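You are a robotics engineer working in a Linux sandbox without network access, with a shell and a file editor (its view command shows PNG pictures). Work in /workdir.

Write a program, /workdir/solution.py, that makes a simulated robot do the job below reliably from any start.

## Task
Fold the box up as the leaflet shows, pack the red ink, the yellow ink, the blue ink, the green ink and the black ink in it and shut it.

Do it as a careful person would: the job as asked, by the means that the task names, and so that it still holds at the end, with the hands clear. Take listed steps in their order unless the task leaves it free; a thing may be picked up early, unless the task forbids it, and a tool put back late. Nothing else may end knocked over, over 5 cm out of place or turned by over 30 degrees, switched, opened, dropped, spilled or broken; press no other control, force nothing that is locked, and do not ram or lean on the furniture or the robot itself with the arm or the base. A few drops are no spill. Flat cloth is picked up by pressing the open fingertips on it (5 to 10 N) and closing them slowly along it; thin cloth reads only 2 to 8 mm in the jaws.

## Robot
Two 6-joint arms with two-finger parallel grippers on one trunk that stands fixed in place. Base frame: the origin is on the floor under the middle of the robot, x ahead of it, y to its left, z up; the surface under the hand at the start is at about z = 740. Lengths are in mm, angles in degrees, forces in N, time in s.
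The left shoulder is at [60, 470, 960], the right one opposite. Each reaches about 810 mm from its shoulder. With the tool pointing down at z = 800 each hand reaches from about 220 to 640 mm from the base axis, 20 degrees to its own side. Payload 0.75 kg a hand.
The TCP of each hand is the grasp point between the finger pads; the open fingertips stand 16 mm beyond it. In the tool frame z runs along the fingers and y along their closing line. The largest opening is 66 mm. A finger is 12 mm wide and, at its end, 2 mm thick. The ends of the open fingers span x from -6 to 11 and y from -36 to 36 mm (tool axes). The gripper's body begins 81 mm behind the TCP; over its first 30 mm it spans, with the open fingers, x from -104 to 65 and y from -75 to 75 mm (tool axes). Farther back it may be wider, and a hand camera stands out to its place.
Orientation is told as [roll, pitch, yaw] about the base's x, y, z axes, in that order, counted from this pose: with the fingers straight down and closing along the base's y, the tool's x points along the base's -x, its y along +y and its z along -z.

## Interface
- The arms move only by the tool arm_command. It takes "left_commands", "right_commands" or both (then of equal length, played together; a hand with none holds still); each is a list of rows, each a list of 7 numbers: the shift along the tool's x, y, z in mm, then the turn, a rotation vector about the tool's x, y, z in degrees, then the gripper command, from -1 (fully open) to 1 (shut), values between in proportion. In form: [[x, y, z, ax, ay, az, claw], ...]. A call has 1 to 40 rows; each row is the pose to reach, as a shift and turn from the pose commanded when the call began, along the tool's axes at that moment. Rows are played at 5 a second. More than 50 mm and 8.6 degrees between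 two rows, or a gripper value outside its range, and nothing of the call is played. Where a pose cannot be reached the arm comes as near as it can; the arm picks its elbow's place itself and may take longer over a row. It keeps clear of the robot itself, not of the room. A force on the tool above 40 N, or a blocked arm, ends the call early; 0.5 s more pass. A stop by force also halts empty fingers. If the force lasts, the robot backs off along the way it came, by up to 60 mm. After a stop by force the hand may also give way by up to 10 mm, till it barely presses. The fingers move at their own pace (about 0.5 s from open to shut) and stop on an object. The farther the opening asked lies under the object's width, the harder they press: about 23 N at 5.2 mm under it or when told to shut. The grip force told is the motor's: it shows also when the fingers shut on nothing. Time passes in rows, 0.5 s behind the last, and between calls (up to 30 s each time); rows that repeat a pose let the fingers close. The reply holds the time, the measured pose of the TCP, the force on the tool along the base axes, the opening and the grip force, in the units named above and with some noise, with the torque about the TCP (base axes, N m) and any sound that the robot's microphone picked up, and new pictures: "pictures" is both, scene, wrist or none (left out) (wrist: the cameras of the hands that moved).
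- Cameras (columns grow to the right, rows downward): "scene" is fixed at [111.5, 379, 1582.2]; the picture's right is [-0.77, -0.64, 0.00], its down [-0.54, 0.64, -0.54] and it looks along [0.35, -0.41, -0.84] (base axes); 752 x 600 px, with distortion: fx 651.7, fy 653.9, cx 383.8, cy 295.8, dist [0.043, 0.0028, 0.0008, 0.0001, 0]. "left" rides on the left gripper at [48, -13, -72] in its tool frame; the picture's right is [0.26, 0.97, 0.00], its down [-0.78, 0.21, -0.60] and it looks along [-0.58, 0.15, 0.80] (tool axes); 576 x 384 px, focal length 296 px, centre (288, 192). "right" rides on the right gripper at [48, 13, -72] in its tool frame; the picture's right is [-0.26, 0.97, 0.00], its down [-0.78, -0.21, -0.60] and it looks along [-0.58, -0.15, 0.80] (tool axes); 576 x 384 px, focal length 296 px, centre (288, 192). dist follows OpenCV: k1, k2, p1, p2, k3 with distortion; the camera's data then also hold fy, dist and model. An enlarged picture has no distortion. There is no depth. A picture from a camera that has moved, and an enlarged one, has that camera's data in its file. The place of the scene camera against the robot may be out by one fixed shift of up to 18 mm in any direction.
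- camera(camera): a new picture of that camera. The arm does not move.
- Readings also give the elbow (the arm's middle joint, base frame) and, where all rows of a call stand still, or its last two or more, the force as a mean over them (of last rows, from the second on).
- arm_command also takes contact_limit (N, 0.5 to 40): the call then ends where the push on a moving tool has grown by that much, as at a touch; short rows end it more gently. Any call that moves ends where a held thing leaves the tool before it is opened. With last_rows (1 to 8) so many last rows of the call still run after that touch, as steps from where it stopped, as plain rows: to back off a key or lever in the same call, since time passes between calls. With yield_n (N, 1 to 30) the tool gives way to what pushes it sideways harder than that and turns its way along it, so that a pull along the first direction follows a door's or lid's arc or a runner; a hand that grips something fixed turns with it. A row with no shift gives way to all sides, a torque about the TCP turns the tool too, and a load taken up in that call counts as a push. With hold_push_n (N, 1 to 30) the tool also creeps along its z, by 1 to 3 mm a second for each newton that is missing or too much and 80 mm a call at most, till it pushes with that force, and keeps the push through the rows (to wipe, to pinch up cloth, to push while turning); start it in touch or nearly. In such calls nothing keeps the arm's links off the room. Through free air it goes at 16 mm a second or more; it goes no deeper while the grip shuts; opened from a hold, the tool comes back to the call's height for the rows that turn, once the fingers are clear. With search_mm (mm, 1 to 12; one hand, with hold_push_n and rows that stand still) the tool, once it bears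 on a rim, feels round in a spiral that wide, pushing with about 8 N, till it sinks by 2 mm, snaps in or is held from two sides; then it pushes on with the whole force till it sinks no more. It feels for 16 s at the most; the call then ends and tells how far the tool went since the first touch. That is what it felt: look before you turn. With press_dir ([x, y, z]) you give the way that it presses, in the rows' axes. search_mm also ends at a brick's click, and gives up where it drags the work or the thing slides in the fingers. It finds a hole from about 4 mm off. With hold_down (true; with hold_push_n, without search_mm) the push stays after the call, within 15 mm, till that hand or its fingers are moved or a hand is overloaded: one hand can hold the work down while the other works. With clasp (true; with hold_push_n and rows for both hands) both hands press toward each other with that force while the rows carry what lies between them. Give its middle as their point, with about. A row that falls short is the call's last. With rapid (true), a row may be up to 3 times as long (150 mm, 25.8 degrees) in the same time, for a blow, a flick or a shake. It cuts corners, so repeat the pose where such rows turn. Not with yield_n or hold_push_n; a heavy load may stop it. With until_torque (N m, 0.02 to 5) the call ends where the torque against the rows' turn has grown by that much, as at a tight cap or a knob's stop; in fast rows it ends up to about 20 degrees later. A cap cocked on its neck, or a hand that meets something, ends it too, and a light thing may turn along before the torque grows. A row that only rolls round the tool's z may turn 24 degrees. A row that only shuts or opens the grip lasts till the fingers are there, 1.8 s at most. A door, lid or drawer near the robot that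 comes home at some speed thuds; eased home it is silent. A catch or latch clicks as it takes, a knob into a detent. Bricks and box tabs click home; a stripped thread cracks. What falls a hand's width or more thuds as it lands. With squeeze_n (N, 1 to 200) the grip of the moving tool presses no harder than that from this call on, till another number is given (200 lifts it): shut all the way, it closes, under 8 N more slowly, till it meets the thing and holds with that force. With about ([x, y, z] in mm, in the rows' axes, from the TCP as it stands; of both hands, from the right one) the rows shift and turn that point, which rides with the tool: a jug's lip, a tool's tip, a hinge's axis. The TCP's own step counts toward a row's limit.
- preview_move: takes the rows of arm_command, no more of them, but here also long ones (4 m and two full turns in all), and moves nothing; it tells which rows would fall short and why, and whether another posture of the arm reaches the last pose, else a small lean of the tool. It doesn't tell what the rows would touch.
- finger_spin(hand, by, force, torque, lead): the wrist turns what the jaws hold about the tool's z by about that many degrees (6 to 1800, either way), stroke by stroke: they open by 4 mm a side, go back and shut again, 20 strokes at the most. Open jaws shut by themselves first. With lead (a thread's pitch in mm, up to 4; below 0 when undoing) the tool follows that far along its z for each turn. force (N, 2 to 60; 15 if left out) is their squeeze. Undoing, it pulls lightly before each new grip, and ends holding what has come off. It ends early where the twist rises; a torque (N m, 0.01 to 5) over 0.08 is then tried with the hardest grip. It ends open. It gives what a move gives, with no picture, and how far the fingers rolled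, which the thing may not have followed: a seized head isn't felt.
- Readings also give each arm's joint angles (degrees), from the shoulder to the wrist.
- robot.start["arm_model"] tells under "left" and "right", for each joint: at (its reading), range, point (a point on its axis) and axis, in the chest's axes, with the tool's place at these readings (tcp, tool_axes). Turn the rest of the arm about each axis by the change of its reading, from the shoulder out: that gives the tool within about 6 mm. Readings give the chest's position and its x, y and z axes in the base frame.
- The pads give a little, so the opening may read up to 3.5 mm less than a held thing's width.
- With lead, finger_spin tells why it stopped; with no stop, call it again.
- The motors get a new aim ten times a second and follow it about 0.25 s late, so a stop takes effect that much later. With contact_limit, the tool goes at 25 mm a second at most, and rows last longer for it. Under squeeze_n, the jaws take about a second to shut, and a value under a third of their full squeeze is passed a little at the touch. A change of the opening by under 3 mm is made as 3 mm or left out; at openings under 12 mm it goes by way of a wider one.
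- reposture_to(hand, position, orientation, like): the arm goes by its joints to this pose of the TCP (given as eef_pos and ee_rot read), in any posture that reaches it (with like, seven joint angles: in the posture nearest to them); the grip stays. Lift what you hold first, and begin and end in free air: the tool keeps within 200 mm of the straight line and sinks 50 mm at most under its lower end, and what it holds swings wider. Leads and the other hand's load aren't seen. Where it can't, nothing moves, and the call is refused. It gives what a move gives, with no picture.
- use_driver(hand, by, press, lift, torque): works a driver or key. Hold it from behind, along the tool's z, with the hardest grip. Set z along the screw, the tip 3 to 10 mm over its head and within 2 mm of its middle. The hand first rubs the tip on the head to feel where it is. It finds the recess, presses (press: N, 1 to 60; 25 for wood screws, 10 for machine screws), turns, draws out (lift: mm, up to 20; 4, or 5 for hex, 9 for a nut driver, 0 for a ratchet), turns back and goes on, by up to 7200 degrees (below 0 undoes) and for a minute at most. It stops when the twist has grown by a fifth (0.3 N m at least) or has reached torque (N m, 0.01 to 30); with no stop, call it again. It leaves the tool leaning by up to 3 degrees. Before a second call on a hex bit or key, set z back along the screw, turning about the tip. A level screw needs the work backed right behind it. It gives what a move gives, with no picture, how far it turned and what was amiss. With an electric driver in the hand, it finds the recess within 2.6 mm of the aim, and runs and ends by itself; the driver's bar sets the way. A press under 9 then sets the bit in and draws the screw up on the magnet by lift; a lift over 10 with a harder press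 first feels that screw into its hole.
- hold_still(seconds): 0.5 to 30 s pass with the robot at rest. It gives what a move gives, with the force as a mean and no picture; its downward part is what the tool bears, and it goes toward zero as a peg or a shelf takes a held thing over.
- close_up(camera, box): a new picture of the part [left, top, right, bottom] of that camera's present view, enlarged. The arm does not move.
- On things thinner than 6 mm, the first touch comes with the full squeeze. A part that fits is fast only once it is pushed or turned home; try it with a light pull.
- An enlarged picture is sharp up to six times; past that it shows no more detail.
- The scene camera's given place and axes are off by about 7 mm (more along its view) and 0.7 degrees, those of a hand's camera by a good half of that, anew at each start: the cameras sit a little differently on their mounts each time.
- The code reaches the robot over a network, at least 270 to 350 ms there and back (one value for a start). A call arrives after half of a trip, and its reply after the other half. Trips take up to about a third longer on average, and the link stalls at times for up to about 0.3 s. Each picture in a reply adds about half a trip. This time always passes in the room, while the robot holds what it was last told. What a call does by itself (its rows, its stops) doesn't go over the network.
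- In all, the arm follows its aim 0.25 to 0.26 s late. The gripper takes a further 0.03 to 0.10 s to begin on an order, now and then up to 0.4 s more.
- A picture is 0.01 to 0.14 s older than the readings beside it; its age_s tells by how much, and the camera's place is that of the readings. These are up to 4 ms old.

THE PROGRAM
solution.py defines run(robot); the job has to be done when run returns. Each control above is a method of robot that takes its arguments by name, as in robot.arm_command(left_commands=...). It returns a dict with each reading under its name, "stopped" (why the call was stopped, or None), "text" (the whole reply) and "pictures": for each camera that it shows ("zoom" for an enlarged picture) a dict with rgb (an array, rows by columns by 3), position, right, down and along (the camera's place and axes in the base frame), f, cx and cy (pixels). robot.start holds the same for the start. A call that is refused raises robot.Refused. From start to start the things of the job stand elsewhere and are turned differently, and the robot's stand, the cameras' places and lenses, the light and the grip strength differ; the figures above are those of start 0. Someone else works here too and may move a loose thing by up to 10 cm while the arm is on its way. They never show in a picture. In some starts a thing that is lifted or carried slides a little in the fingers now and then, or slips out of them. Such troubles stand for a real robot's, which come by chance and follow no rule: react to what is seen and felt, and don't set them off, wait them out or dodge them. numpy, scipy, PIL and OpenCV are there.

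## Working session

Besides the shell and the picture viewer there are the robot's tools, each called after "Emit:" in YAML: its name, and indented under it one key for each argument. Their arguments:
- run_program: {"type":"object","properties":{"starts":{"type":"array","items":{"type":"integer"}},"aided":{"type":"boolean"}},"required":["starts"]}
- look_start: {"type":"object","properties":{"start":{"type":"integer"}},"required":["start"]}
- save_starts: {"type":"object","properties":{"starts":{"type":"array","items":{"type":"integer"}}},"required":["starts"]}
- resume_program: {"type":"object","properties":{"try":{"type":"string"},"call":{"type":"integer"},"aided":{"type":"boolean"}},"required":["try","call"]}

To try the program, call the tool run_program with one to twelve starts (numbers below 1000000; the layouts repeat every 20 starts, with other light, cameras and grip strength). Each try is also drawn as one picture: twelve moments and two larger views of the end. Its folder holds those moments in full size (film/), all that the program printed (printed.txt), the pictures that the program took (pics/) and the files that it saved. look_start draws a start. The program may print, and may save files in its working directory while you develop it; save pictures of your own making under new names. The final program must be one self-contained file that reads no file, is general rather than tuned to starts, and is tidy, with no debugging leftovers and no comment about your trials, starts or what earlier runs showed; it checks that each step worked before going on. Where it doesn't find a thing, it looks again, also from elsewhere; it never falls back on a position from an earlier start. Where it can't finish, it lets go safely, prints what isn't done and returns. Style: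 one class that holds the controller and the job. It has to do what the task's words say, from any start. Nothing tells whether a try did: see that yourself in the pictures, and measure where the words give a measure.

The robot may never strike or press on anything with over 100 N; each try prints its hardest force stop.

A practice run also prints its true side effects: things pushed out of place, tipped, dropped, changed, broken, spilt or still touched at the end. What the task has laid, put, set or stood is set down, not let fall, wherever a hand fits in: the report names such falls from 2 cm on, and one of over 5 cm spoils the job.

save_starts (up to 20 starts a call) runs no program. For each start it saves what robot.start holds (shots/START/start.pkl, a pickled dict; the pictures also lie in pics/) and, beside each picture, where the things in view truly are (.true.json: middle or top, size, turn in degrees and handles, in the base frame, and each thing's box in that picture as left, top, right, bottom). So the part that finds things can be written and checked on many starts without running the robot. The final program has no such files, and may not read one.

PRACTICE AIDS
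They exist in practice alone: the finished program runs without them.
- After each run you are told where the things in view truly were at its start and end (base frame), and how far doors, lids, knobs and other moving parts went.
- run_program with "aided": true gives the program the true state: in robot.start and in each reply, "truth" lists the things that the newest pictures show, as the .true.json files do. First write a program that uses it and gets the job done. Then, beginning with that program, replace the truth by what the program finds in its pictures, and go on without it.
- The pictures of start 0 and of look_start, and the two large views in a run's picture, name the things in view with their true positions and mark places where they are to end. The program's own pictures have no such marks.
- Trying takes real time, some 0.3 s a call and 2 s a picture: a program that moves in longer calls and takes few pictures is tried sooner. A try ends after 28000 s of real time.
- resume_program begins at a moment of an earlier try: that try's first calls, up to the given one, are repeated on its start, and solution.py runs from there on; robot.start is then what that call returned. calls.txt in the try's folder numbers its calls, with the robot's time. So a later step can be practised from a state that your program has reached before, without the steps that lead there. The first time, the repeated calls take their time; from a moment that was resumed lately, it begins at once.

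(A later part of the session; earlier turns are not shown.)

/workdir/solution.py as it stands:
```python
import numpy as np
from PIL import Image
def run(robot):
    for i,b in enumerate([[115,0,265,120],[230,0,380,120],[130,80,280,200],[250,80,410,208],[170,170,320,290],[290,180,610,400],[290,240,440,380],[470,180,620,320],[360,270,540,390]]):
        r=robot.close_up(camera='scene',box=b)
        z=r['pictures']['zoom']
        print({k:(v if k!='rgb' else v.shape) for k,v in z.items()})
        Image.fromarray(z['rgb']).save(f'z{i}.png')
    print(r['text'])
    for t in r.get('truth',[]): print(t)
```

View /workdir/v.png

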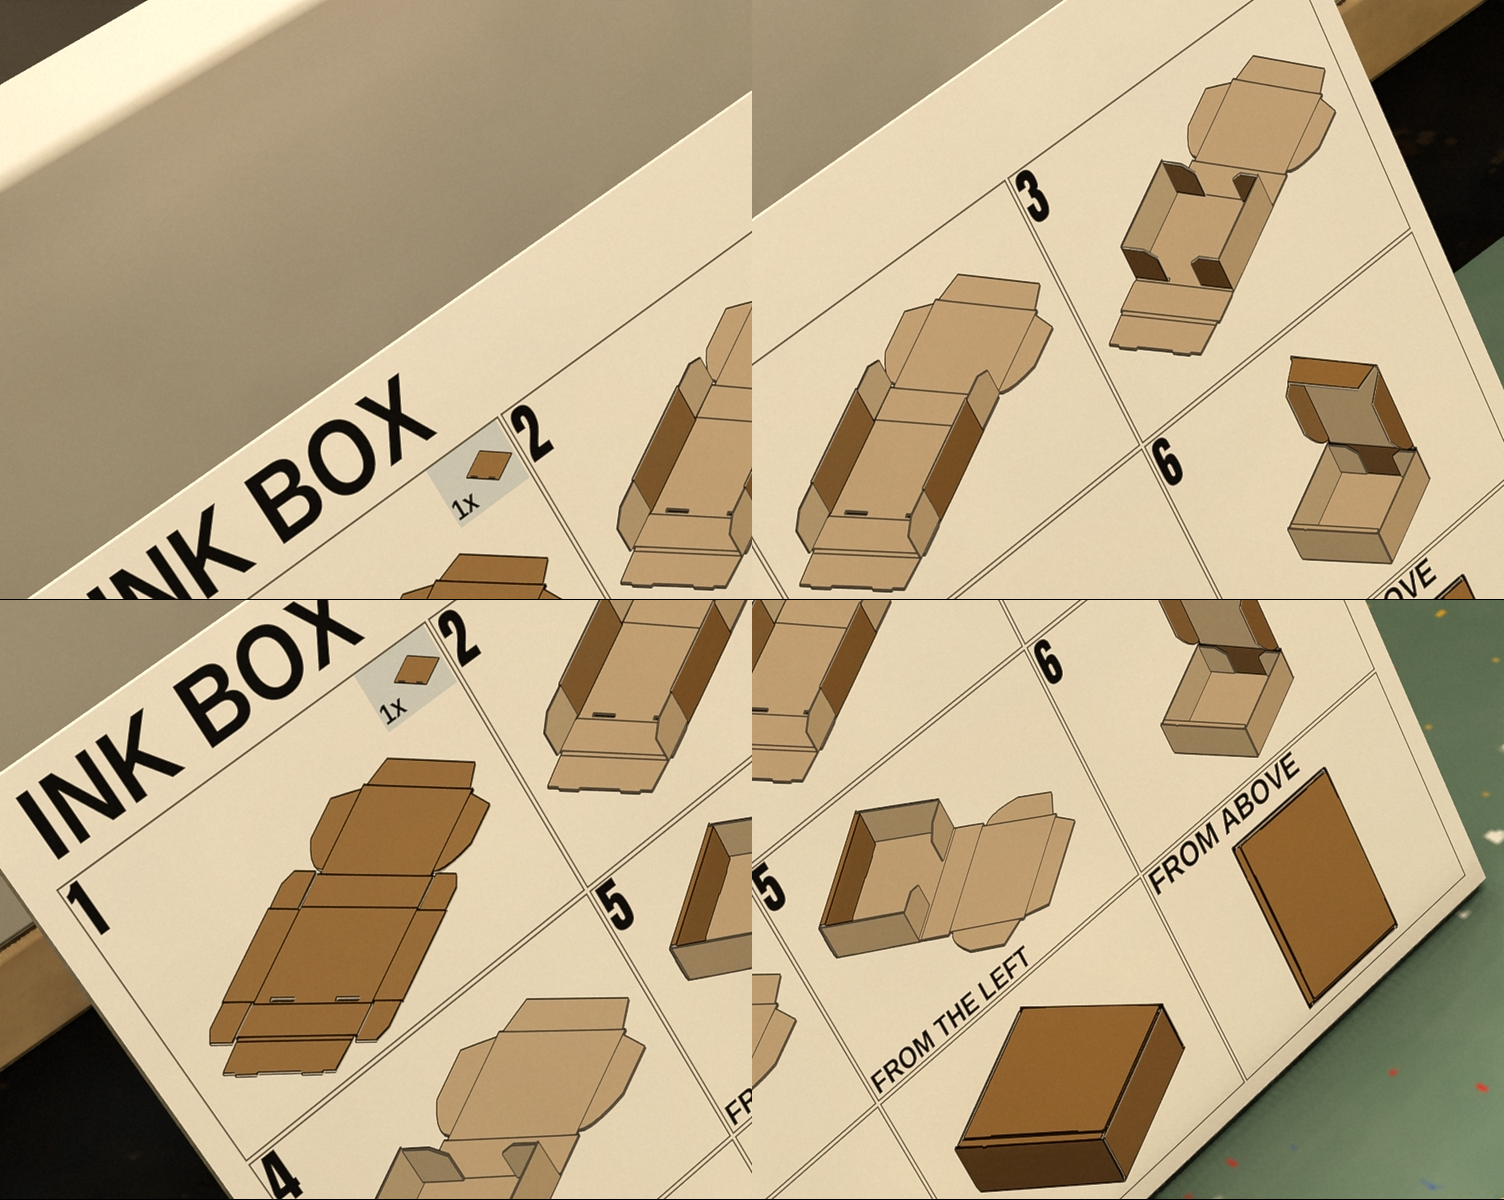

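```bash
cd /workdir; python3 -c "
from PIL import Image
ims=[Image.open(f'runs/002_start0/z{i}.png') for i in (4,5,6,7)]
print([i.size for i in ims])
W=Image.new('RGB',(1504,1200))
for i,im in enumerate(ims): W.paste(im,((i%2)*752,(i//2)*600))
W.save('v.png')
"
python3 - <<'EOF'
import json,glob,numpy as np
for s in range(20):
    th={}
    for c in ('scene','left','right'):
        for t in json.load(open(f'/workdir/shots/{s}/pics/000_{c}.true.json'))['things']:
            th[t['name']]=t
    import pickle
    d=pickle.load(open(f'/workdir/shots/{s}/start.pkl','rb'))
    b=th.get('box',{})
    print(s,b.get('centre'),b.get('yaw'),b.get('size'),th.get('box inside',{}).get('size'),[ (n[:3],[int(x) for x in th[n]['centre'][:2]],th[n]['size'][0],th[n]['size'][2]) for n in th if 'ink' in n][:5], d['chest position'], d['arm_model']['left']['point'][1], d['pictures']['scene']['position'], d['pictures']['scene']['f'])
EOF
```

```text
[(752, 599), (752, 599), (752, 599), (752, 599)]
0 [421.0, -100.0, 741.0] 155.0 [183.0, 143.0, 3.0] [156.0, 106.0] [('red', [296, 247], 42.0, 21.0), ('yel', [378, 156], 42.0, 21.0), ('blu', [463, 159], 42.0, 21.0), ('gre', [456, 235], 42.0, 21.0), ('bla', [619, 200], 42.0, 21.0)] [0.0, 0.0, 960.0] [60.0, 470.0, 0.0] [ 111.5  379.  1582.2] 651.7
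1 [423.0, -106.0, 741.0] 172.0 [183.0, 143.0, 3.0] [156.0, 106.0] [('red', [642, 124], 42.0, 21.0), ('yel', [303, 217], 42.0, 21.0), ('blu', [568, 130], 42.0, 21.0), ('gre', [318, 143], 42.0, 21.0), ('bla', [478, 125], 42.0, 21.0)] [-0.1, 0.1, 960.0] [60.0, 470.0, 0.0] [ 142.4 -218.5 1670.3] 708.8
2 [392.0, -171.0, 741.0] 162.0 [183.0, 143.0, 3.0] [156.0, 106.0] [('red', [358, 139], 42.0, 21.0), ('yel', [516, 154], 42.0, 21.0), ('blu', [479, 48], 42.0, 21.0), ('gre', [444, 155], 42.0, 21.0), ('bla', [304, 40], 42.0, 21.0)] [-0.1, 0.1, 959.9] [60.0, 470.0, 0.0] [ 165.4 -173.2 1714.8] 783.9
3 [431.0, -184.0, 741.0] -163.0 [183.0, 143.0, 3.0] [156.0, 106.0] [('red', [371, 74], 42.0, 21.0), ('yel', [386, 175], 42.0, 21.0), ('blu', [466, 150], 42.0, 21.0), ('gre', [492, 45], 42.0, 21.0), ('bla', [607, 144], 42.0, 21.0)] [0.1, -0.0, 960.1] [60.0, 470.0, 0.0] [ 217.7 -376.2 1716.8] 643.5
4 [429.0, -182.0, 741.0] 179.0 [183.0, 143.0, 3.0] [156.0, 106.0] [('red', [392, 164], 42.0, 21.0), ('yel', [282, 188], 42.0, 21.0), ('blu', [524, 110], 42.0, 21.0), ('gre', [303, 55], 42.0, 21.0), ('bla', [390, 72], 42.0, 21.0)] [0.0, -0.0, 960.1] [60.0, 470.0, 0.0] [ -61.2  438.1 1365.4] 731.5
5 [466.0, -205.0, 741.0] 173.0 [183.0, 143.0, 3.0] [156.0, 106.0] [('red', [316, 10], 42.0, 21.0), ('yel', [635, 45], 42.0, 21.0), ('blu', [423, 27], 42.0, 21.0), ('gre', [360, 119], 42.0, 21.0), ('bla', [519, 68], 42.0, 21.0)] [0.1, 0.0, 960.0] [60.0, 470.0, 0.0] [ -45.4 -125.6 1976.5] 800.4
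6 [356.0, -140.0, 741.0] 168.0 [183.0, 143.0, 3.0] [156.0, 106.0] [('red', [507, 65], 42.0, 21.0), ('yel', [404, 86], 42.0, 21.0), ('blu', [452, 201], 42.0, 21.0), ('gre', [271, 125], 42.0, 21.0), ('bla', [572, 141], 42.0, 21.0)] [0.1, -0.0, 960.0] [60.0, 470.0, 0.0] [ 202.  -100.8 1704.3] 623.6
7 [391.0, -185.0, 741.0] -165.0 [183.0, 143.0, 3.0] [156.0, 106.0] [('red', [510, 48], 42.0, 21.0), ('yel', [519, 167], 42.0, 21.0), ('blu', [447, 61], 42.0, 21.0), ('gre', [654, 96], 42.0, 21.0), ('bla', [309, 82], 42.0, 21.0)] [-0.0, -0.0, 960.0] [60.0, 470.0, 0.0] [  44.7 -366.8 2046.8] 800.4
8 [389.0, -165.0, 741.0] -176.0 [183.0, 143.0, 3.0] [156.0, 106.0] [('red', [306, 88], 42.0, 21.0), ('yel', [335, 188], 42.0, 21.0), ('blu', [508, 15], 42.0, 21.0), ('gre', [540, 88], 42.0, 21.0), ('bla', [483, 190], 42.0, 21.0)] [0.1, -0.0, 960.0] [60.0, 470.0, 0.0] [ 171.8  -65.  1742. ] 717.7
9 [436.0, -200.0, 741.0] -164.0 [183.0, 143.0, 3.0] [156.0, 106.0] [('red', [318, 92], 42.0, 21.0), ('yel', [375, 18], 42.0, 21.0), ('blu', [501, 179], 42.0, 21.0), ('gre', [392, 104], 42.0, 21.0), ('bla', [520, 98], 42.0, 21.0)] [0.0, 0.0, 959.8] [60.0, 470.0, 0.0] [ 194.3 -121.3 1770.8] 779.1
10 [437.0, -61.0, 741.0] 175.0 [183.0, 143.0, 3.0] [156.0, 106.0] [('red', [583, 153], 42.0, 21.0), ('yel', [396, 236], 42.0, 21.0), ('blu', [318, 212], 42.0, 21.0), ('gre', [345, 116], 42.0, 21.0), ('bla', [516, 154], 42.0, 21.0)] [0.0, 0.1, 960.0] [60.0, 470.0, 0.0] [  52.8  138.3 2031.5] 781.2
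11 [357.0, -140.0, 741.0] -172.0 [183.0, 143.0, 3.0] [156.0, 106.0] [('red', [418, 112], 42.0, 21.0), ('yel', [327, 200], 42.0, 21.0), ('blu', [513, 68], 42.0, 21.0), ('gre', [403, 196], 42.0, 21.0)] [0.2, 0.0, 960.0] [60.0, 470.0, 0.0] [-203.5  600.6 1722.6] 800.4
12 [410.0, -173.0, 741.0] 166.0 [183.0, 143.0, 3.0] [156.0, 106.0] [('red', [271, 24], 42.0, 21.0), ('yel', [565, 95], 42.0, 21.0), ('blu', [279, 118], 42.0, 21.0), ('gre', [289, 195], 42.0, 21.0), ('bla', [390, 164], 42.0, 21.0)] [-0.1, 0.0, 960.0] [60.0, 470.0, 0.0] [  99.9 -255.2 1711.5] 679.1
13 [318.0, -250.0, 741.0] -177.0 [183.0, 143.0, 3.0] [156.0, 106.0] [('red', [367, -19], 42.0, 21.0), ('yel', [461, -28], 42.0, 21.0), ('blu', [462, 100], 42.0, 21.0), ('gre', [601, -33], 42.0, 21.0), ('bla', [347, 57], 42.0, 21.0)] [-0.2, 0.1, 960.3] [60.0, 470.0, 0.0] [ 170.  -240.  1706.6] 651.6
14 [419.0, -255.0, 741.0] 160.0 [183.0, 143.0, 3.0] [156.0, 106.0] [('red', [440, 166], 42.0, 21.0), ('yel', [312, 152], 42.0, 21.0), ('blu', [446, 59], 42.0, 21.0), ('gre', [593, 135], 42.0, 21.0), ('bla', [333, 57], 42.0, 21.0)] [-0.1, 0.1, 960.0] [60.0, 470.0, 0.0] [ 214.3 -218.  1768.6] 628.7
15 [321.0, -247.0, 741.0] -179.0 [183.0, 143.0, 3.0] [156.0, 106.0] [('red', [316, -28], 42.0, 21.0), ('yel', [436, -38], 42.0, 21.0), ('blu', [494, 78], 42.0, 21.0), ('gre', [304, 57], 42.0, 21.0), ('bla', [544, -52], 42.0, 21.0)] [0.1, -0.1, 960.3] [60.0, 470.0, 0.0] [ 169.3 -295.5 1710.6] 654.0
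16 [379.0, -236.0, 741.0] -158.0 [183.0, 143.0, 3.0] [156.0, 106.0] [('red', [466, 114], 42.0, 21.0), ('yel', [533, 113], 42.0, 21.0), ('blu', [560, -121], 42.0, 21.0), ('gre', [424, -10], 42.0, 21.0), ('bla', [349, 105], 42.0, 21.0)] [-0.2, 0.1, 960.1] [60.0, 470.0, 0.0] [ 194.5 -252.2 1757. ] 673.3
17 [410.0, -250.0, 741.0] 166.0 [183.0, 143.0, 3.0] [156.0, 106.0] [('red', [515, 45], 42.0, 21.0), ('yel', [382, 56], 42.0, 21.0), ('blu', [594, -146], 42.0, 21.0), ('gre', [302, -16], 42.0, 21.0), ('bla', [537, -29], 42.0, 21.0)] [0.0, 0.1, 960.1] [60.0, 470.0, 0.0] [ -21.5  -81.6 1963. ] 800.4
18 [467.0, -172.0, 741.0] -176.0 [183.0, 143.0, 3.0] [156.0, 106.0] [('red', [310, 20], 42.0, 21.0), ('yel', [587, 37], 42.0, 21.0), ('blu', [462, 80], 42.0, 21.0), ('gre', [410, 166], 42.0, 21.0), ('bla', [319, 94], 42.0, 21.0)] [-0.2, 0.1, 960.0] [60.0, 470.0, 0.0] [ 190.2   83.9 1726.5] 546.0
19 [395.0, -249.0, 741.0] 148.0 [183.0, 143.0, 3.0] [156.0, 106.0] [('red', [504, 146], 42.0, 21.0), ('yel', [341, 79], 42.0, 21.0), ('blu', [448, 7], 42.0, 21.0), ('gre', [300, 179], 42.0, 21.0), ('bla', [524, -29], 42.0, 21.0)] [0.2, 0.1, 960.0] [60.0, 470.0, 0.0] [ 197.1 -149.8 1738.7] 706.1
```

View /workdir/v.png

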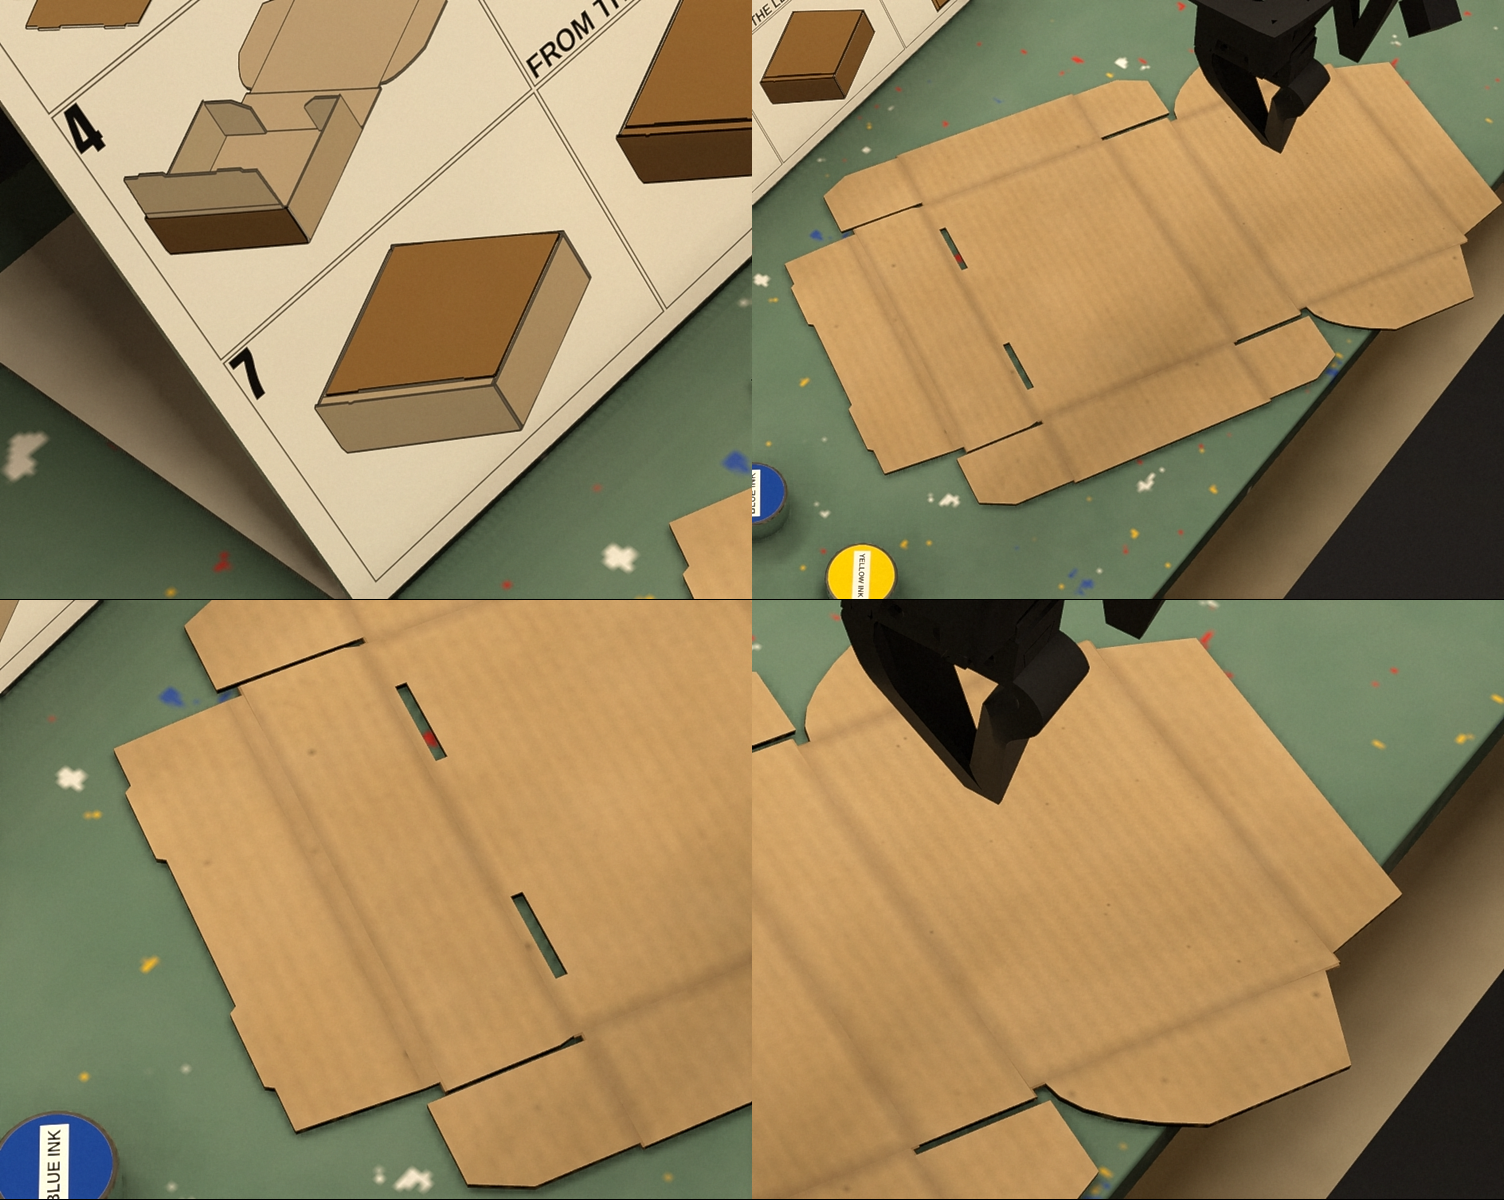

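```bash
cd /workdir; cat > geo.py <<'EOF'
import json,numpy as np,collections
acc=collections.defaultdict(list)
for s in range(20):
    th={}
    for c in ('scene','left','right'):
        for t in json.load(open(f'/workdir/shots/{s}/pics/000_{c}.true.json'))['things']:
            th[t['name']]=t
    b=th['box']; c=np.array(b['centre']); a=np.radians(b['yaw'])
    R=np.array([[np.cos(a),-np.sin(a),0],[np.sin(a),np.cos(a),0],[0,0,1]])
    for n,t in th.items():
        if n.startswith('box ') :
            for k in ('centre','pivot','top'):
                if k in t: acc[n,k].append(R.T@(np.array(t[k])-c))
            if 'axis' in t: acc[n,'axis'].append(R.T@np.array(t['axis'])); acc[n,'so'].append(np.array(t['shut_open']+[t['now']]))
            for h in t.get('handles',[]): acc[n,'handle'].append(R.T@(np.array(h)-c))
    others=[n for n in th if not n.startswith('box') and 'ink' not in n]
    if others: print(s,[th[o] for o in others])
for k in sorted(acc): print(k,len(acc[k]),np.round(np.mean(acc[k],0),1),np.round(np.std(acc[k],0),1))
EOF
python3 geo.py; python3 -c "import mujoco;print(mujoco.__version__)"; python3 -m pip list 2>/dev/null | head -40
```

```text
('box back wall', 'axis') 20 [ 1. -0.  0.] [0. 0. 0.]
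('box back wall', 'centre') 20 [ 0.1 95.8  0. ] [0.5 0.4 0. ]
('box back wall', 'pivot') 20 [ 0.1 71.5  0. ] [0.5 0.3 0. ]
('box back wall', 'so') 20 [90.  0.  0.] [0. 0. 0.]
('box front wall', 'axis') 18 [-1.  0.  0.] [0. 0. 0.]
('box front wall', 'centre') 18 [  0.  -95.8   0. ] [0.7 0.4 0. ]
('box front wall', 'pivot') 18 [ -0.1 -71.6   0. ] [0.6 0.4 0. ]
('box front wall', 'so') 18 [90.  0.  0.] [0. 0. 0.]
('box inner wall', 'axis') 18 [-1.  0.  0.] [0. 0. 0.]
('box inner wall', 'centre') 18 [  -0.2 -150.1    0. ] [1.  0.3 0. ]
('box inner wall', 'handle') 18 [  -0.3 -165.8    0. ] [1.  0.3 0. ]
('box inner wall', 'pivot') 18 [  -0.2 -126.4    0. ] [0.7 0.3 0. ]
('box inner wall', 'so') 18 [90.  0.  0.] [0. 0. 0.]
('box inside', 'top') 20 [-0.1  1.6  2. ] [0.4 0.5 0. ]
('box leaflet', 'centre') 1 [-337.1   63.7  132. ] [0. 0. 0.]
('box left back ear', 'axis') 6 [ 1. -0.  0.] [0. 0. 0.]
('box left back ear', 'centre') 6 [-115.1   95.2    0. ] [0.4 0.6 0. ]
('box left back ear', 'handle') 6 [-105.7  115.5    0. ] [0.4 0.8 0. ]
('box left back ear', 'pivot') 6 [-116.    68.1    0. ] [0.3 0.6 0. ]
('box left back ear', 'so') 6 [90.  0.  0.] [0. 0. 0.]
('box left front ear', 'axis') 15 [-1. -0.  0.] [0. 0. 0.]
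('box left front ear', 'centre') 15 [-115.3  -97.5    0. ] [0.5 0.6 0. ]
('box left front ear', 'handle') 15 [-105.7 -120.1    0. ] [0.7 0.7 0. ]
('box left front ear', 'pivot') 15 [-116.2  -68.2    0. ] [0.6 0.7 0. ]
('box left front ear', 'so') 15 [90.  0.  0.] [0. 0. 0.]
('box left lid wing', 'axis') 2 [-0.  1.  0.] [0. 0. 0.]
('box left lid wing', 'centre') 2 [-104.4  189.2    0. ] [0.9 0.4 0. ]
('box left lid wing', 'handle') 2 [-118.6  200.1    0. ] [1.2 0.5 0. ]
('box left lid wing', 'pivot') 2 [-86.4 186.2   0. ] [1.  0.4 0. ]
('box left lid wing', 'so') 2 [90.  0.  0.] [0. 0. 0.]
('box left side', 'axis') 13 [0. 1. 0.] [0. 0. 0.]
('box left side', 'centre') 13 [-1.157e+02 -1.000e-01  0.000e+00] [0.4 0.8 0. ]
('box left side', 'pivot') 13 [-91.5   0.    0. ] [0.4 0.6 0. ]
('box left side', 'so') 13 [90.  0.  0.] [0. 0. 0.]
('box lid', 'axis') 8 [ 1. -0.  0.] [0. 0. 0.]
('box lid', 'centre') 8 [  0.7 186.3   0. ] [0.6 0.2 0. ]
('box lid', 'pivot') 8 [  0.3 119.5   0. ] [0.4 0.3 0. ]
('box lid', 'so') 8 [90.  0.  0.] [0. 0. 0.]
('box right back ear', 'axis') 17 [ 1. -0.  0.] [0. 0. 0.]
('box right back ear', 'centre') 17 [115.5  95.1   0. ] [0.5 0.6 0. ]
('box right back ear', 'handle') 17 [111.2 115.6   0. ] [0.6 0.6 0. ]
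('box right back ear', 'pivot') 17 [116.4  68.    0. ] [0.5 0.6 0. ]
('box right back ear', 'so') 17 [90.  0.  0.] [0. 0. 0.]
('box right front ear', 'axis') 17 [-1.  0.  0.] [0. 0. 0.]
('box right front ear', 'centre') 17 [115.3 -97.6   0. ] [0.7 0.7 0. ]
('box right front ear', 'handle') 17 [ 111.  -120.4    0. ] [0.8 0.7 0. ]
('box right front ear', 'pivot') 17 [116.2 -68.1   0. ] [0.6 0.6 0. ]
('box right front ear', 'so') 17 [90.  0.  0.] [0. 0. 0.]
('box right lid wing', 'axis') 9 [ 0. -1.  0.] [0. 0. 0.]
('box right lid wing', 'centre') 9 [105.1 189.2   0. ] [0.8 0.4 0. ]
('box right lid wing', 'handle') 9 [119.1 200.3   0. ] [0.8 0.6 0. ]
('box right lid wing', 'pivot') 9 [ 87.  186.4   0. ] [0.7 0.5 0. ]
('box right lid wing', 'so') 9 [90.  0.  0.] [0. 0. 0.]
('box right side', 'axis') 19 [-0. -1.  0.] [0. 0. 0.]
('box right side', 'centre') 19 [ 1.156e+02 -1.000e-01  0.000e+00] [0.5 0.7 0. ]
('box right side', 'pivot') 19 [91.5 -0.   0. ] [0.4 0.6 0. ]
('box right side', 'so') 19 [90.  0.  0.] [0. 0. 0.]
('box wall top', 'axis') 18 [-1.  0.  0.] [0. 0. 0.]
('box wall top', 'centre') 18 [-1.000e-01 -1.232e+02  0.000e+00] [0.7 0.3 0. ]
('box wall top', 'pivot') 18 [  -0.2 -119.6    0. ] [0.9 0.4 0. ]
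('box wall top', 'so') 18 [90.  0.  0.] [0. 0. 0.]
3.10.0
```

```bash
mkdir -p /workdir/dev; cd /workdir; cat > dev/lib0.py <<'EOF'
import pickle
import numpy as np
import cv2
from PIL import Image
from scipy.spatial.transform import Rotation as Rot, Slerp
np.set_printoptions(precision=1, suppress=True, linewidth=200)
R0 = np.diag([-1.0, 1.0, -1.0])
def rpy(a): return Rot.from_euler('xyz', a, degrees=True).as_matrix() @ R0
def T(R, p):
    M = np.eye(4); M[:3, :3] = R; M[:3, 3] = p; return M
def rz(a): return Rot.from_euler('z', a, degrees=True).as_matrix()
def unit(v):
    v = np.asarray(v, float); return v / np.linalg.norm(v)
def frame(z, y):
    z = unit(z); y = np.asarray(y, float); y = unit(y - z * (y @ z)); return np.column_stack([np.cross(y, z), y, z])
def ang(Ra, Rb): return np.degrees(Rot.from_matrix(Ra.T @ Rb).magnitude())
def lerp(A, B, s):
    rv = Rot.from_matrix(A[:3, :3].T @ B[:3, :3]).as_rotvec()
    return T(A[:3, :3] @ Rot.from_rotvec(rv * s).as_matrix(), A[:3, 3] + s * (B[:3, 3] - A[:3, 3]))
class Bot:
    def __init__(s, robot):
        s.robot = robot; s.r = robot.start; s.log = []
        s.cmd = {h: s.read(h) for h in ('left', 'right')}
        s.grip = {h: 1 - 2 * s.r[h + '_opening'] / 66 if s.r[h + '_opening'] > 3 else 1.0 for h in ('left', 'right')}
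        s.truth = {}
        s.note(s.r)
    def note(s, r, tag=''):
        s.r = r
        for t in r.get('truth', []) or []: s.truth[t['name']] = t
        s.log.append(dict({k: v for k, v in r.items() if k != 'pictures'}, tag=tag, cmd={h: m.copy() for h, m in s.cmd.items()}, pictures=r.get('pictures', {})))
        return r
    def dump(s): pickle.dump(s.log, open('log.pkl', 'wb'))
    def read(s, h): return T(rpy(s.r[h + '_ee_rot']), s.r[h + '_eef_pos'])
    def box(s):
        b = s.truth['box']; c = np.array(b['centre']); c[2] = 740
        return T(rz(b['yaw']), c)
    def path(s, h, goals, step=40, turn=7):
        out = []; A = s.cmd[h]; g = s.grip[h]
        for G in goals:
            if isinstance(G, tuple): G, g = G
            n = max(1, int(np.ceil(max(np.linalg.norm(G[:3, 3] - A[:3, 3]) / step, ang(A[:3, :3], G[:3, :3]) / turn))))
            out += [(lerp(A, G, (i + 1) / n), g) for i in range(n)]; A = G
        return out
    def play(s, paths, tag='', **kw):
        n = max(len(p) for p in paths.values())
        paths = {h: p + [p[-1]] * (n - len(p)) for h, p in paths.items()}
        pics = kw.pop('pictures', 'none')
        for i in range(0, n, 40):
            args = {}
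            for h, p in paths.items():
                C = s.cmd[h]
                args[h + '_commands'] = [[float(x) for x in (*(C[:3, :3].T @ (P[:3, 3] - C[:3, 3])), *Rot.from_matrix(C[:3, :3].T @ P[:3, :3]).as_rotvec(degrees=True), g)] for P, g in p[i:i + 40]]
            r = s.robot.arm_command(**args, pictures=pics if i + 40 >= n else 'none', **kw)
            for h, p in paths.items(): s.cmd[h], s.grip[h] = p[i:i + 40][-1]
            s.note(r, tag)
            if r['stopped']:
                print('STOPPED', tag, r['stopped'])
                for h in paths: s.cmd[h] = s.read(h)
                break
        return r
    def go(s, left=None, right=None, step=40, turn=7, **kw):
        ps = {h: s.path(h, g if isinstance(g, list) else [g], step, turn) for h, g in (('left', left), ('right', right)) if g is not None}
        return s.play(ps, **kw)
    def show(s, h, tag=''):
        C, M = s.cmd[h], s.read(h)
        print(tag, h, 't', s.r['time_s'], 'pos', M[:3, 3], 'err', M[:3, 3] - C[:3, 3], 'rot', Rot.from_matrix(M[:3, :3] @ C[:3, :3].T).as_rotvec(degrees=True), 'F', np.array(s.r[h + '_force']), 'op', s.r[h + '_opening'])
    def angles(s): return {n[4:]: t['now'] for n, t in s.truth.items() if 'now' in t}
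    def zoom(s, P, half, tag='', cam='scene'):
        c = s.robot.start['pictures']['scene'] if 'scene' in s.robot.start['pictures'] else s.scene
        d = np.asarray(P) - c['position']; z = d @ c['along']
        u, v = c['cx'] + c['f'] * (d @ c['right']) / z, c['cy'] + c['f'] * (d @ c['down']) / z
        w = half * c['f'] / z
        b = [int(max(0, u - w)), int(max(0, v - w * .8)), int(min(752, u + w)), int(min(600, v + w * .8))]
        return s.note(s.robot.close_up(camera='scene', box=b), tag)['pictures']['zoom']
EOF
cat > dev/e1.py <<'EOF'
def run(robot):
    b = Bot(robot); B = b.box()
    r = b.go(right=b.cmd['right']); print(r['text']); print(r.keys()); b.show('right')
    b.go(right=T(rpy([0,0,0]), [300,-620,1050]), left=T(rpy([0,0,0]), [350,420,1050])); b.show('right'); b.show('left')
    b.zoom((B@[0,60,0,1])[:3], 290, 'all')
    for x in (-70,70):
        for y in (-100,60,220): b.zoom((B@[x,y,0,1])[:3], 125, 'part')
    for p,a in (([350,-250,900],[0,0,0]),([400,-200,850],[0,0,0]),([400,-200,850],[30,0,0]),([400,-200,850],[0,-30,0]),([400,-200,850],[0,0,90]),([400,-200,850],[0,0,0]),([350,-250,900],[0,0,0])):
        b.go(right=T(rpy(a),p), pictures='wrist'); b.show('right',str(a))
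        b.note(robot.hold_still(seconds=1)); b.show('right','  hold')
    print(robot.preview_move(left_commands=[[0,-700,250,0,0,0,-1]])['text'])
    b.dump()
EOF
cat dev/lib0.py dev/e1.py > solution.py
```

```text
(no output)
```

Emit:
run_program:
  starts: [2]
  aided: true

```text
start 2: the program ran to its end; ended at 40 s after 24 calls; force stops 0; side effects: none; picture: runs/003_start2/film.png
truly, at the start (base frame, mm): box middle [392.0, -171.0, 741.0], turned 162.0 degrees; red ink middle [358.0, 139.0, 750.0], turned 42.0 degrees; box inside top [391.0, -173.0, 743.0], turned 162.0 degrees; yellow ink middle [516.0, 154.0, 750.0], turned -8.0 degrees; blue ink middle [479.0, 48.0, 750.0], turned -102.0 degrees; green ink middle [444.0, 155.0, 750.0], turned -45.0 degrees; black ink middle [304.0, 40.0, 750.0], turned 70.0 degrees; box right side middle [282.0, -135.0, 741.0], turned to 0.0 degrees (shut 90.0, open 0.0); box right front ear middle [313.0, -42.0, 741.0], turned to -0.0 degrees (shut 90.0, open 0.0); box front wall middle [422.0, -80.0, 741.0], turned to -0.0 degrees (shut 90.0, open 0.0); box wall top middle [431.0, -54.0, 741.0], turned to -0.0 degrees (shut 90.0, open 0.0); box inner wall middle [439.0, -29.0, 741.0], turned to -0.0 degrees (shut 90.0, open 0.0); box right back ear middle [252.0, -225.0, 741.0], turned to 0.0 degrees (shut 90.0, open 0.0); box back wall middle [362.0, -262.0, 741.0], turned to -0.0 degrees (shut 90.0, open 0.0); box left side middle [502.0, -208.0, 741.0], turned to 0.0 degrees (shut 90.0, open 0.0); box left front ear middle [532.0, -115.0, 741.0], turned to -0.0 degrees (shut 90.0, open 0.0)
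truly, at the end (base frame, mm): box middle [392.0, -171.0, 741.0], turned 162.0 degrees; red ink middle [358.0, 139.0, 750.0], turned 42.0 degrees; box inside top [391.0, -173.0, 743.0], turned 162.0 degrees; yellow ink middle [516.0, 154.0, 750.0], turned -8.0 degrees; blue ink middle [479.0, 48.0, 750.0], turned -102.0 degrees; green ink middle [444.0, 155.0, 750.0], turned -45.0 degrees; black ink middle [304.0, 40.0, 750.0], turned 70.0 degrees; box back wall middle [362.0, -262.0, 741.0], turned to -0.0 degrees (shut 90.0, open 0.0); box right back ear middle [252.0, -225.0, 741.0], turned to 0.0 degrees (shut 90.0, open 0.0); box lid middle [333.0, -348.0, 741.0], turned to -0.0 degrees (shut 90.0, open 0.0); box left back ear middle [471.0, -298.0, 741.0], turned to 0.0 degrees (shut 90.0, open 0.0); box right side middle [282.0, -135.0, 741.0], turned to 0.0 degrees (shut 90.0, open 0.0); box right lid wing middle [232.0, -317.0, 741.0], turned to 0.0 degrees (shut 90.0, open 0.0); box left side middle [502.0, -208.0, 741.0], turned to 0.0 degrees (shut 90.0, open 0.0); box left lid wing middle [432.0, -384.0, 741.0], turned to 0.0 degrees (shut 90.0, open 0.0); box front wall middle [422.0, -80.0, 741.0], turned to -0.0 degrees (shut 90.0, open 0.0)
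truly, parts that move: box right side turns from 90 (shut) to 0 (open) degrees: 0 at the start, 0 to 0 on the way, 0 at the end; box right front ear turns from 90 (shut) to 0 (open) degrees: -0 at the start, -0 to -0 on the way, -0 at the end; box front wall turns from 90 (shut) to 0 (open) degrees: -0 at the start, -0 to -0 on the way, -0 at the end; box wall top turns from 90 (shut) to 0 (open) degrees: -0 at the start, -0 to -0 on the way, -0 at the end; box inner wall turns from 90 (shut) to 0 (open) degrees: -0 at the start, -0 to -0 on the way, -0 at the end; box right back ear turns from 90 (shut) to 0 (open) degrees: 0 at the start, 0 to 0 on the way, 0 at the end; box back wall turns from 90 (shut) to 0 (open) degrees: -0 at the start, -0 to -0 on the way, -0 at the end; box left side turns from 90 (shut) to 0 (open) degrees: 0 at the start, 0 to 0 on the way, 0 at the end
ef_pos', 'left_ee_rot', 'left_force', 'left_mean force', 'left_torque', 'left_opening', 'left_finger_force', 'left_joint angles', 'left_elbow', 'right_eef_pos', 'right_ee_rot', 'right_force', 'right_mean force', 'right_torque', 'right_opening', 'right_finger_force', 'right_joint angles', 'right_elbow', "right joints allow a turn about the tool's z of", 'chest position', 'chest axes', 'truth', 'pictures'])
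 right t 0.9 pos [ 337.4 -108.6 1050.5] err [0.  0.  0.1] rot [0. 0. 0.] F [-3.4 -4.9 -3.6] op 66.0
 right t 4.5 pos [ 296.7 -615.4 1045.9] err [-3.3  4.6 -4.1] rot [ 1.2  0.1 -0. ] F [-5.2  4.4 -3.1] op 66.0
 left t 4.5 pos [ 351.2  419.7 1045.6] err [ 1.2 -0.3 -4.4] rot [-0.2  0.8  0.2] F [ 8.7 -2.5  3.9] op 66.0
[0, 0, 0] right t 11.2 pos [ 345.9 -253.8  904.2] err [-4.1 -3.8  4.2] rot [ 0.4  0.1 -0.1] F [-5.9 -4.4 -0.4] op 66.0
  hold right t 13.2 pos [ 346.3 -252.   904.1] err [-3.7 -2.   4.1] rot [0.4 0.  0. ] F [-6.1 -4.6  1.7] op 66.0
[0, 0, 0] right t 14.7 pos [ 396.3 -204.1  854.8] err [-3.7 -4.1  4.8] rot [ 0.3  0.2 -0.1] F [-6.5 -6.1  0.6] op 66.0
  hold right t 16.7 pos [ 398.1 -202.6  854.2] err [-1.9 -2.6  4.2] rot [ 0.4 -0.  -0.1] F [-6.6 -6.2  0.9] op 66.0
[30, 0, 0] right t 18.5 pos [ 396.9 -198.4  842.1] err [-3.1  1.6 -7.9] rot [-0.5  0.9  0.3] F [ 8.9  4.7 -3.8] op 66.0
  hold right t 20.5 pos [ 397.  -198.5  842.5] err [-3.   1.5 -7.5] rot [-0.3  1.   0. ] F [ 6.7  4.4 -2.9] op 66.0
[0, -30, 0] right t 22.8 pos [ 401.1 -199.6  853. ] err [1.1 0.4 3. ] rot [ 1.   0.2 -0.4] F [0.6 0.7 1.2] op 66.0
  hold right t 24.8 pos [ 401.6 -199.7  853.3] err [1.6 0.3 3.3] rot [ 0.7 -0.1  0. ] F [1.9 0.6 1. ] op 66.0
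[0, 0, 90] right t 28.4 pos [ 398.8 -200.1  853.6] err [-1.2 -0.1  3.6] rot [ 0.6 -0.4 -0.5] F [-6.9 -7.3  0.9] op 66.0
  hold right t 30.4 pos [ 399.1 -199.7  853.7] err [-0.9  0.3  3.7] rot [ 0.4 -0.2 -0.2] F [-7.4 -6.3 -0.3] op 66.0
[0, 0, 0] right t 33.9 pos [ 399.  -199.5  853.8] err [-1.   0.5  3.8] rot [0.4 0.  0.1] F [-8.9 -6.2  0.2] op 66.0
  hold right t 35.9 pos [ 399.5 -199.   853.7] err [-0.5  1.   3.7] rot [ 0.5 -0.1  0. ] F [-2.6 -2.5  1.1] op 66.0
[0, 0, 0] right t 37.4 pos [ 351.9 -245.4  895.2] err [ 1.9  4.6 -4.8] rot [0.1 0.4 0.2] F [ 7.2  5.6 -1.3] op 66.0
  hold right t 39.4 pos [ 350.6 -246.4  895.7] err [ 0.6  3.6 -4.3] rot [0.1 0.5 0.1] F [ 6.5  5.6 -2.6] op 66.0
left hand would fall short: row 1 (row 1: the arm is stretched; short by 249.0 mm and 0.0 degrees; no clear posture reaches the last pose from here)
```

```bash
cd /workdir; ls runs; cat runs/003*/printed.txt | cut -c1-400
```

```text
002_start0
003_start2
time_s: 0.9
left_eef_pos: [378.1, 177.9, 1006.9]
left_ee_rot: [0.3, 0.6, -0.1]
left_force: [-2.8, 3.2, -1.6]
left_mean force: [-2.57, 2.69, -2.71]
left_torque: [-0.19, -0.18, -0.04]
left_opening: 66.0
left_finger_force: 0.0
left_joint angles: [42.5, 15.0, 0.0, 80.3, 0.2, 85.4, 42.3]
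left_elbow: [160.1, 379.0, 1234.1]
right_eef_pos: [337.4, -108.6, 1050.5]
right_ee_rot: [-0.6, 0.5, 0.0]
right_force: [-3.4, -4.9, -3.6]
right_mean force: [-3.33, -4.55, -3.31]
right_torque: [0.22, -0.1, 0.02]
right_opening: 66.0
right_finger_force: 0.1
right_joint angles: [52.5, 20.3, 0.0, 64.1, 0.0, 96.4, 52.4]
right_elbow: [157.1, -343.1, 1221.1]
right joints allow a turn about the tool's z of: [120.0, -220.0]
chest position: [-0.1, 0.1, 959.9]
chest axes: [[1.0, 0.0, 0.0], [0.0, 1.0, 0.0], [0.0, 0.0, 1.0]]
dict_keys(['stopped', 'text', 'time_s', 'left_eef_pos', 'left_ee_rot', 'left_force', 'left_mean force', 'left_torque', 'left_opening', 'left_finger_force', 'left_joint angles', 'left_elbow', 'right_eef_pos', 'right_ee_rot', 'right_force', 'right_mean force', 'right_torque', 'right_opening', 'right_finger_force', 'right_joint angles', 'right_elbow', "right joints allow a turn about the tool's z of"
 right t 0.9 pos [ 337.4 -108.6 1050.5] err [0.  0.  0.1] rot [0. 0. 0.] F [-3.4 -4.9 -3.6] op 66.0
 right t 4.5 pos [ 296.7 -615.4 1045.9] err [-3.3  4.6 -4.1] rot [ 1.2  0.1 -0. ] F [-5.2  4.4 -3.1] op 66.0
 left t 4.5 pos [ 351.2  419.7 1045.6] err [ 1.2 -0.3 -4.4] rot [-0.2  0.8  0.2] F [ 8.7 -2.5  3.9] op 66.0
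[0, 0, 0] right t 11.2 pos [ 345.9 -253.8  904.2] err [-4.1 -3.8  4.2] rot [ 0.4  0.1 -0.1] F [-5.9 -4.4 -0.4] op 66.0
  hold right t 13.2 pos [ 346.3 -252.   904.1] err [-3.7 -2.   4.1] rot [0.4 0.  0. ] F [-6.1 -4.6  1.7] op 66.0
[0, 0, 0] right t 14.7 pos [ 396.3 -204.1  854.8] err [-3.7 -4.1  4.8] rot [ 0.3  0.2 -0.1] F [-6.5 -6.1  0.6] op 66.0
  hold right t 16.7 pos [ 398.1 -202.6  854.2] err [-1.9 -2.6  4.2] rot [ 0.4 -0.  -0.1] F [-6.6 -6.2  0.9] op 66.0
[30, 0, 0] right t 18.5 pos [ 396.9 -198.4  842.1] err [-3.1  1.6 -7.9] rot [-0.5  0.9  0.3] F [ 8.9  4.7 -3.8] op 66.0
  hold right t 20.5 pos [ 397.  -198.5  842.5] err [-3.   1.5 -7.5] rot [-0.3  1.   0. ] F [ 6.7  4.4 -2.9] op 66.0
[0, -30, 0] right t 22.8 pos [ 401.1 -199.6  853. ] err [1.1 0.4 3. ] rot [ 1.   0.2 -0.4] F [0.6 0.7 1.2] op 66.0
  hold right t 24.8 pos [ 401.6 -199.7  853.3] err [1.6 0.3 3.3] rot [ 0.7 -0.1  0. ] F [1.9 0.6 1. ] op 66.0
[0, 0, 90] right t 28.4 pos [ 398.8 -200.1  853.6] err [-1.2 -0.1  3.6] rot [ 0.6 -0.4 -0.5] F [-6.9 -7.3  0.9] op 66.0
  hold right t 30.4 pos [ 399.1 -199.7  853.7] err [-0.9  0.3  3.7] rot [ 0.4 -0.2 -0.2] F [-7.4 -6.3 -0.3] op 66.0
[0, 0, 0] right t 33.9 pos [ 399.  -199.5  853.8] err [-1.   0.5  3.8] rot [0.4 0.  0.1] F [-8.9 -6.2  0.2] op 66.0
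  hold right t 35.9 pos [ 399.5 -199.   853.7] err [-0.5  1.   3.7] rot [ 0.5 -0.1  0. ] F [-2.6 -2.5  1.1] op 66.0
[0, 0, 0] right t 37.4 pos [ 351.9 -245.4  895.2] err [ 1.9  4.6 -4.8] rot [0.1 0.4 0.2] F [ 7.2  5.6 -1.3] op 66.0
  hold right t 39.4 pos [ 350.6 -246.4  895.7] err [ 0.6  3.6 -4.3] rot [0.1 0.5 0.1] F [ 6.5  5.6 -2.6] op 66.0
left hand would fall short: row 1 (row 1: the arm is stretched; short by 249.0 mm and 0.0 degrees; no clear posture reaches the last pose from here)
```

```bash
cd /workdir; cat > dev/an.py <<'EOF'
import sys,glob,pickle
sys.path.insert(0,'/workdir/dev')
from lib0 import *
def load(n):
    d=sorted(glob.glob(f'/workdir/runs/{int(n):03d}_*'))[0]
    return pickle.load(open(d+'/log.pkl','rb'))
def proj(c,P):
    P=np.asarray(P,float); d=P-c['position']; z=d@c['along']; x=d@c['right']/z; y=d@c['down']/z
    if 'dist' in c:
        k1,k2,p1,p2,k3=c['dist']; r=x*x+y*y; f=1+k1*r+k2*r*r+k3*r**3
        x,y=x*f+2*p1*x*y+p2*(r+2*x*x),y*f+p1*(r+2*y*y)+2*p2*x*y
    return np.stack([c['cx']+c['f']*x,c['cy']+c.get('fy',c['f'])*y],-1)
def sheet(ims,cols,w=None,out='/workdir/v.png',labels=None):
    ims=[np.ascontiguousarray(i) for i in ims]
    if w: ims=[cv2.resize(i,(w,int(i.shape[0]*w/i.shape[1])),interpolation=cv2.INTER_AREA) for i in ims]
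    H=max(i.shape[0] for i in ims); W=max(i.shape[1] for i in ims)
    S=np.zeros((H*((len(ims)+cols-1)//cols),W*cols,3),np.uint8)
    for k,i in enumerate(ims):
        i=i.copy()
        if labels: cv2.putText(i,str(labels[k]),(4,16),0,0.55,(255,0,255),2)
        S[k//cols*H:k//cols*H+i.shape[0],k%cols*W:k%cols*W+i.shape[1]]=i
    Image.fromarray(S).save(out)
def pics(L,cams=('zoom','left','right','scene')):
    return [(f"{i}:{e['tag']}",c,p) for i,e in enumerate(L) for c,p in e['pictures'].items() if c in cams]
if __name__=='__main__':
    L=load(sys.argv[1]); cams=sys.argv[2].split(',')
    P=pics(L,cams)
    if len(sys.argv)>5: P=eval('P['+sys.argv[5]+']')
    sheet([p['rgb'] for _,_,p in P],int(sys.argv[3]),int(sys.argv[4]),labels=[t for t,_,_ in P])
EOF
cat > /tmp/a.py <<'EOF'
import sys; sys.path.insert(0,'/workdir/dev')
from an import *
L=load(3)
c=[p for t,k,p in pics(L) if 'all' in t][0]
B=T(rz(162),[392,-171,743])
s=3
X,Y=np.meshgrid(np.arange(-200,320,1/s),np.arange(-160,160,1/s))
P=np.stack([Y,X,0*X,0*X+1],-1)@B.T
uv=proj(c,P[...,:3]).astype(np.float32)
im=cv2.remap(c['rgb'],uv[...,0],uv[...,1],cv2.INTER_CUBIC)
Image.fromarray(im).save('/workdir/v.png')
sheet([p['rgb'] for t,k,p in pics(L,('right',))][1:7],3,out='/workdir/v2.png')
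EOF
python3 /tmp/a.py
```

```text
(no output)
```

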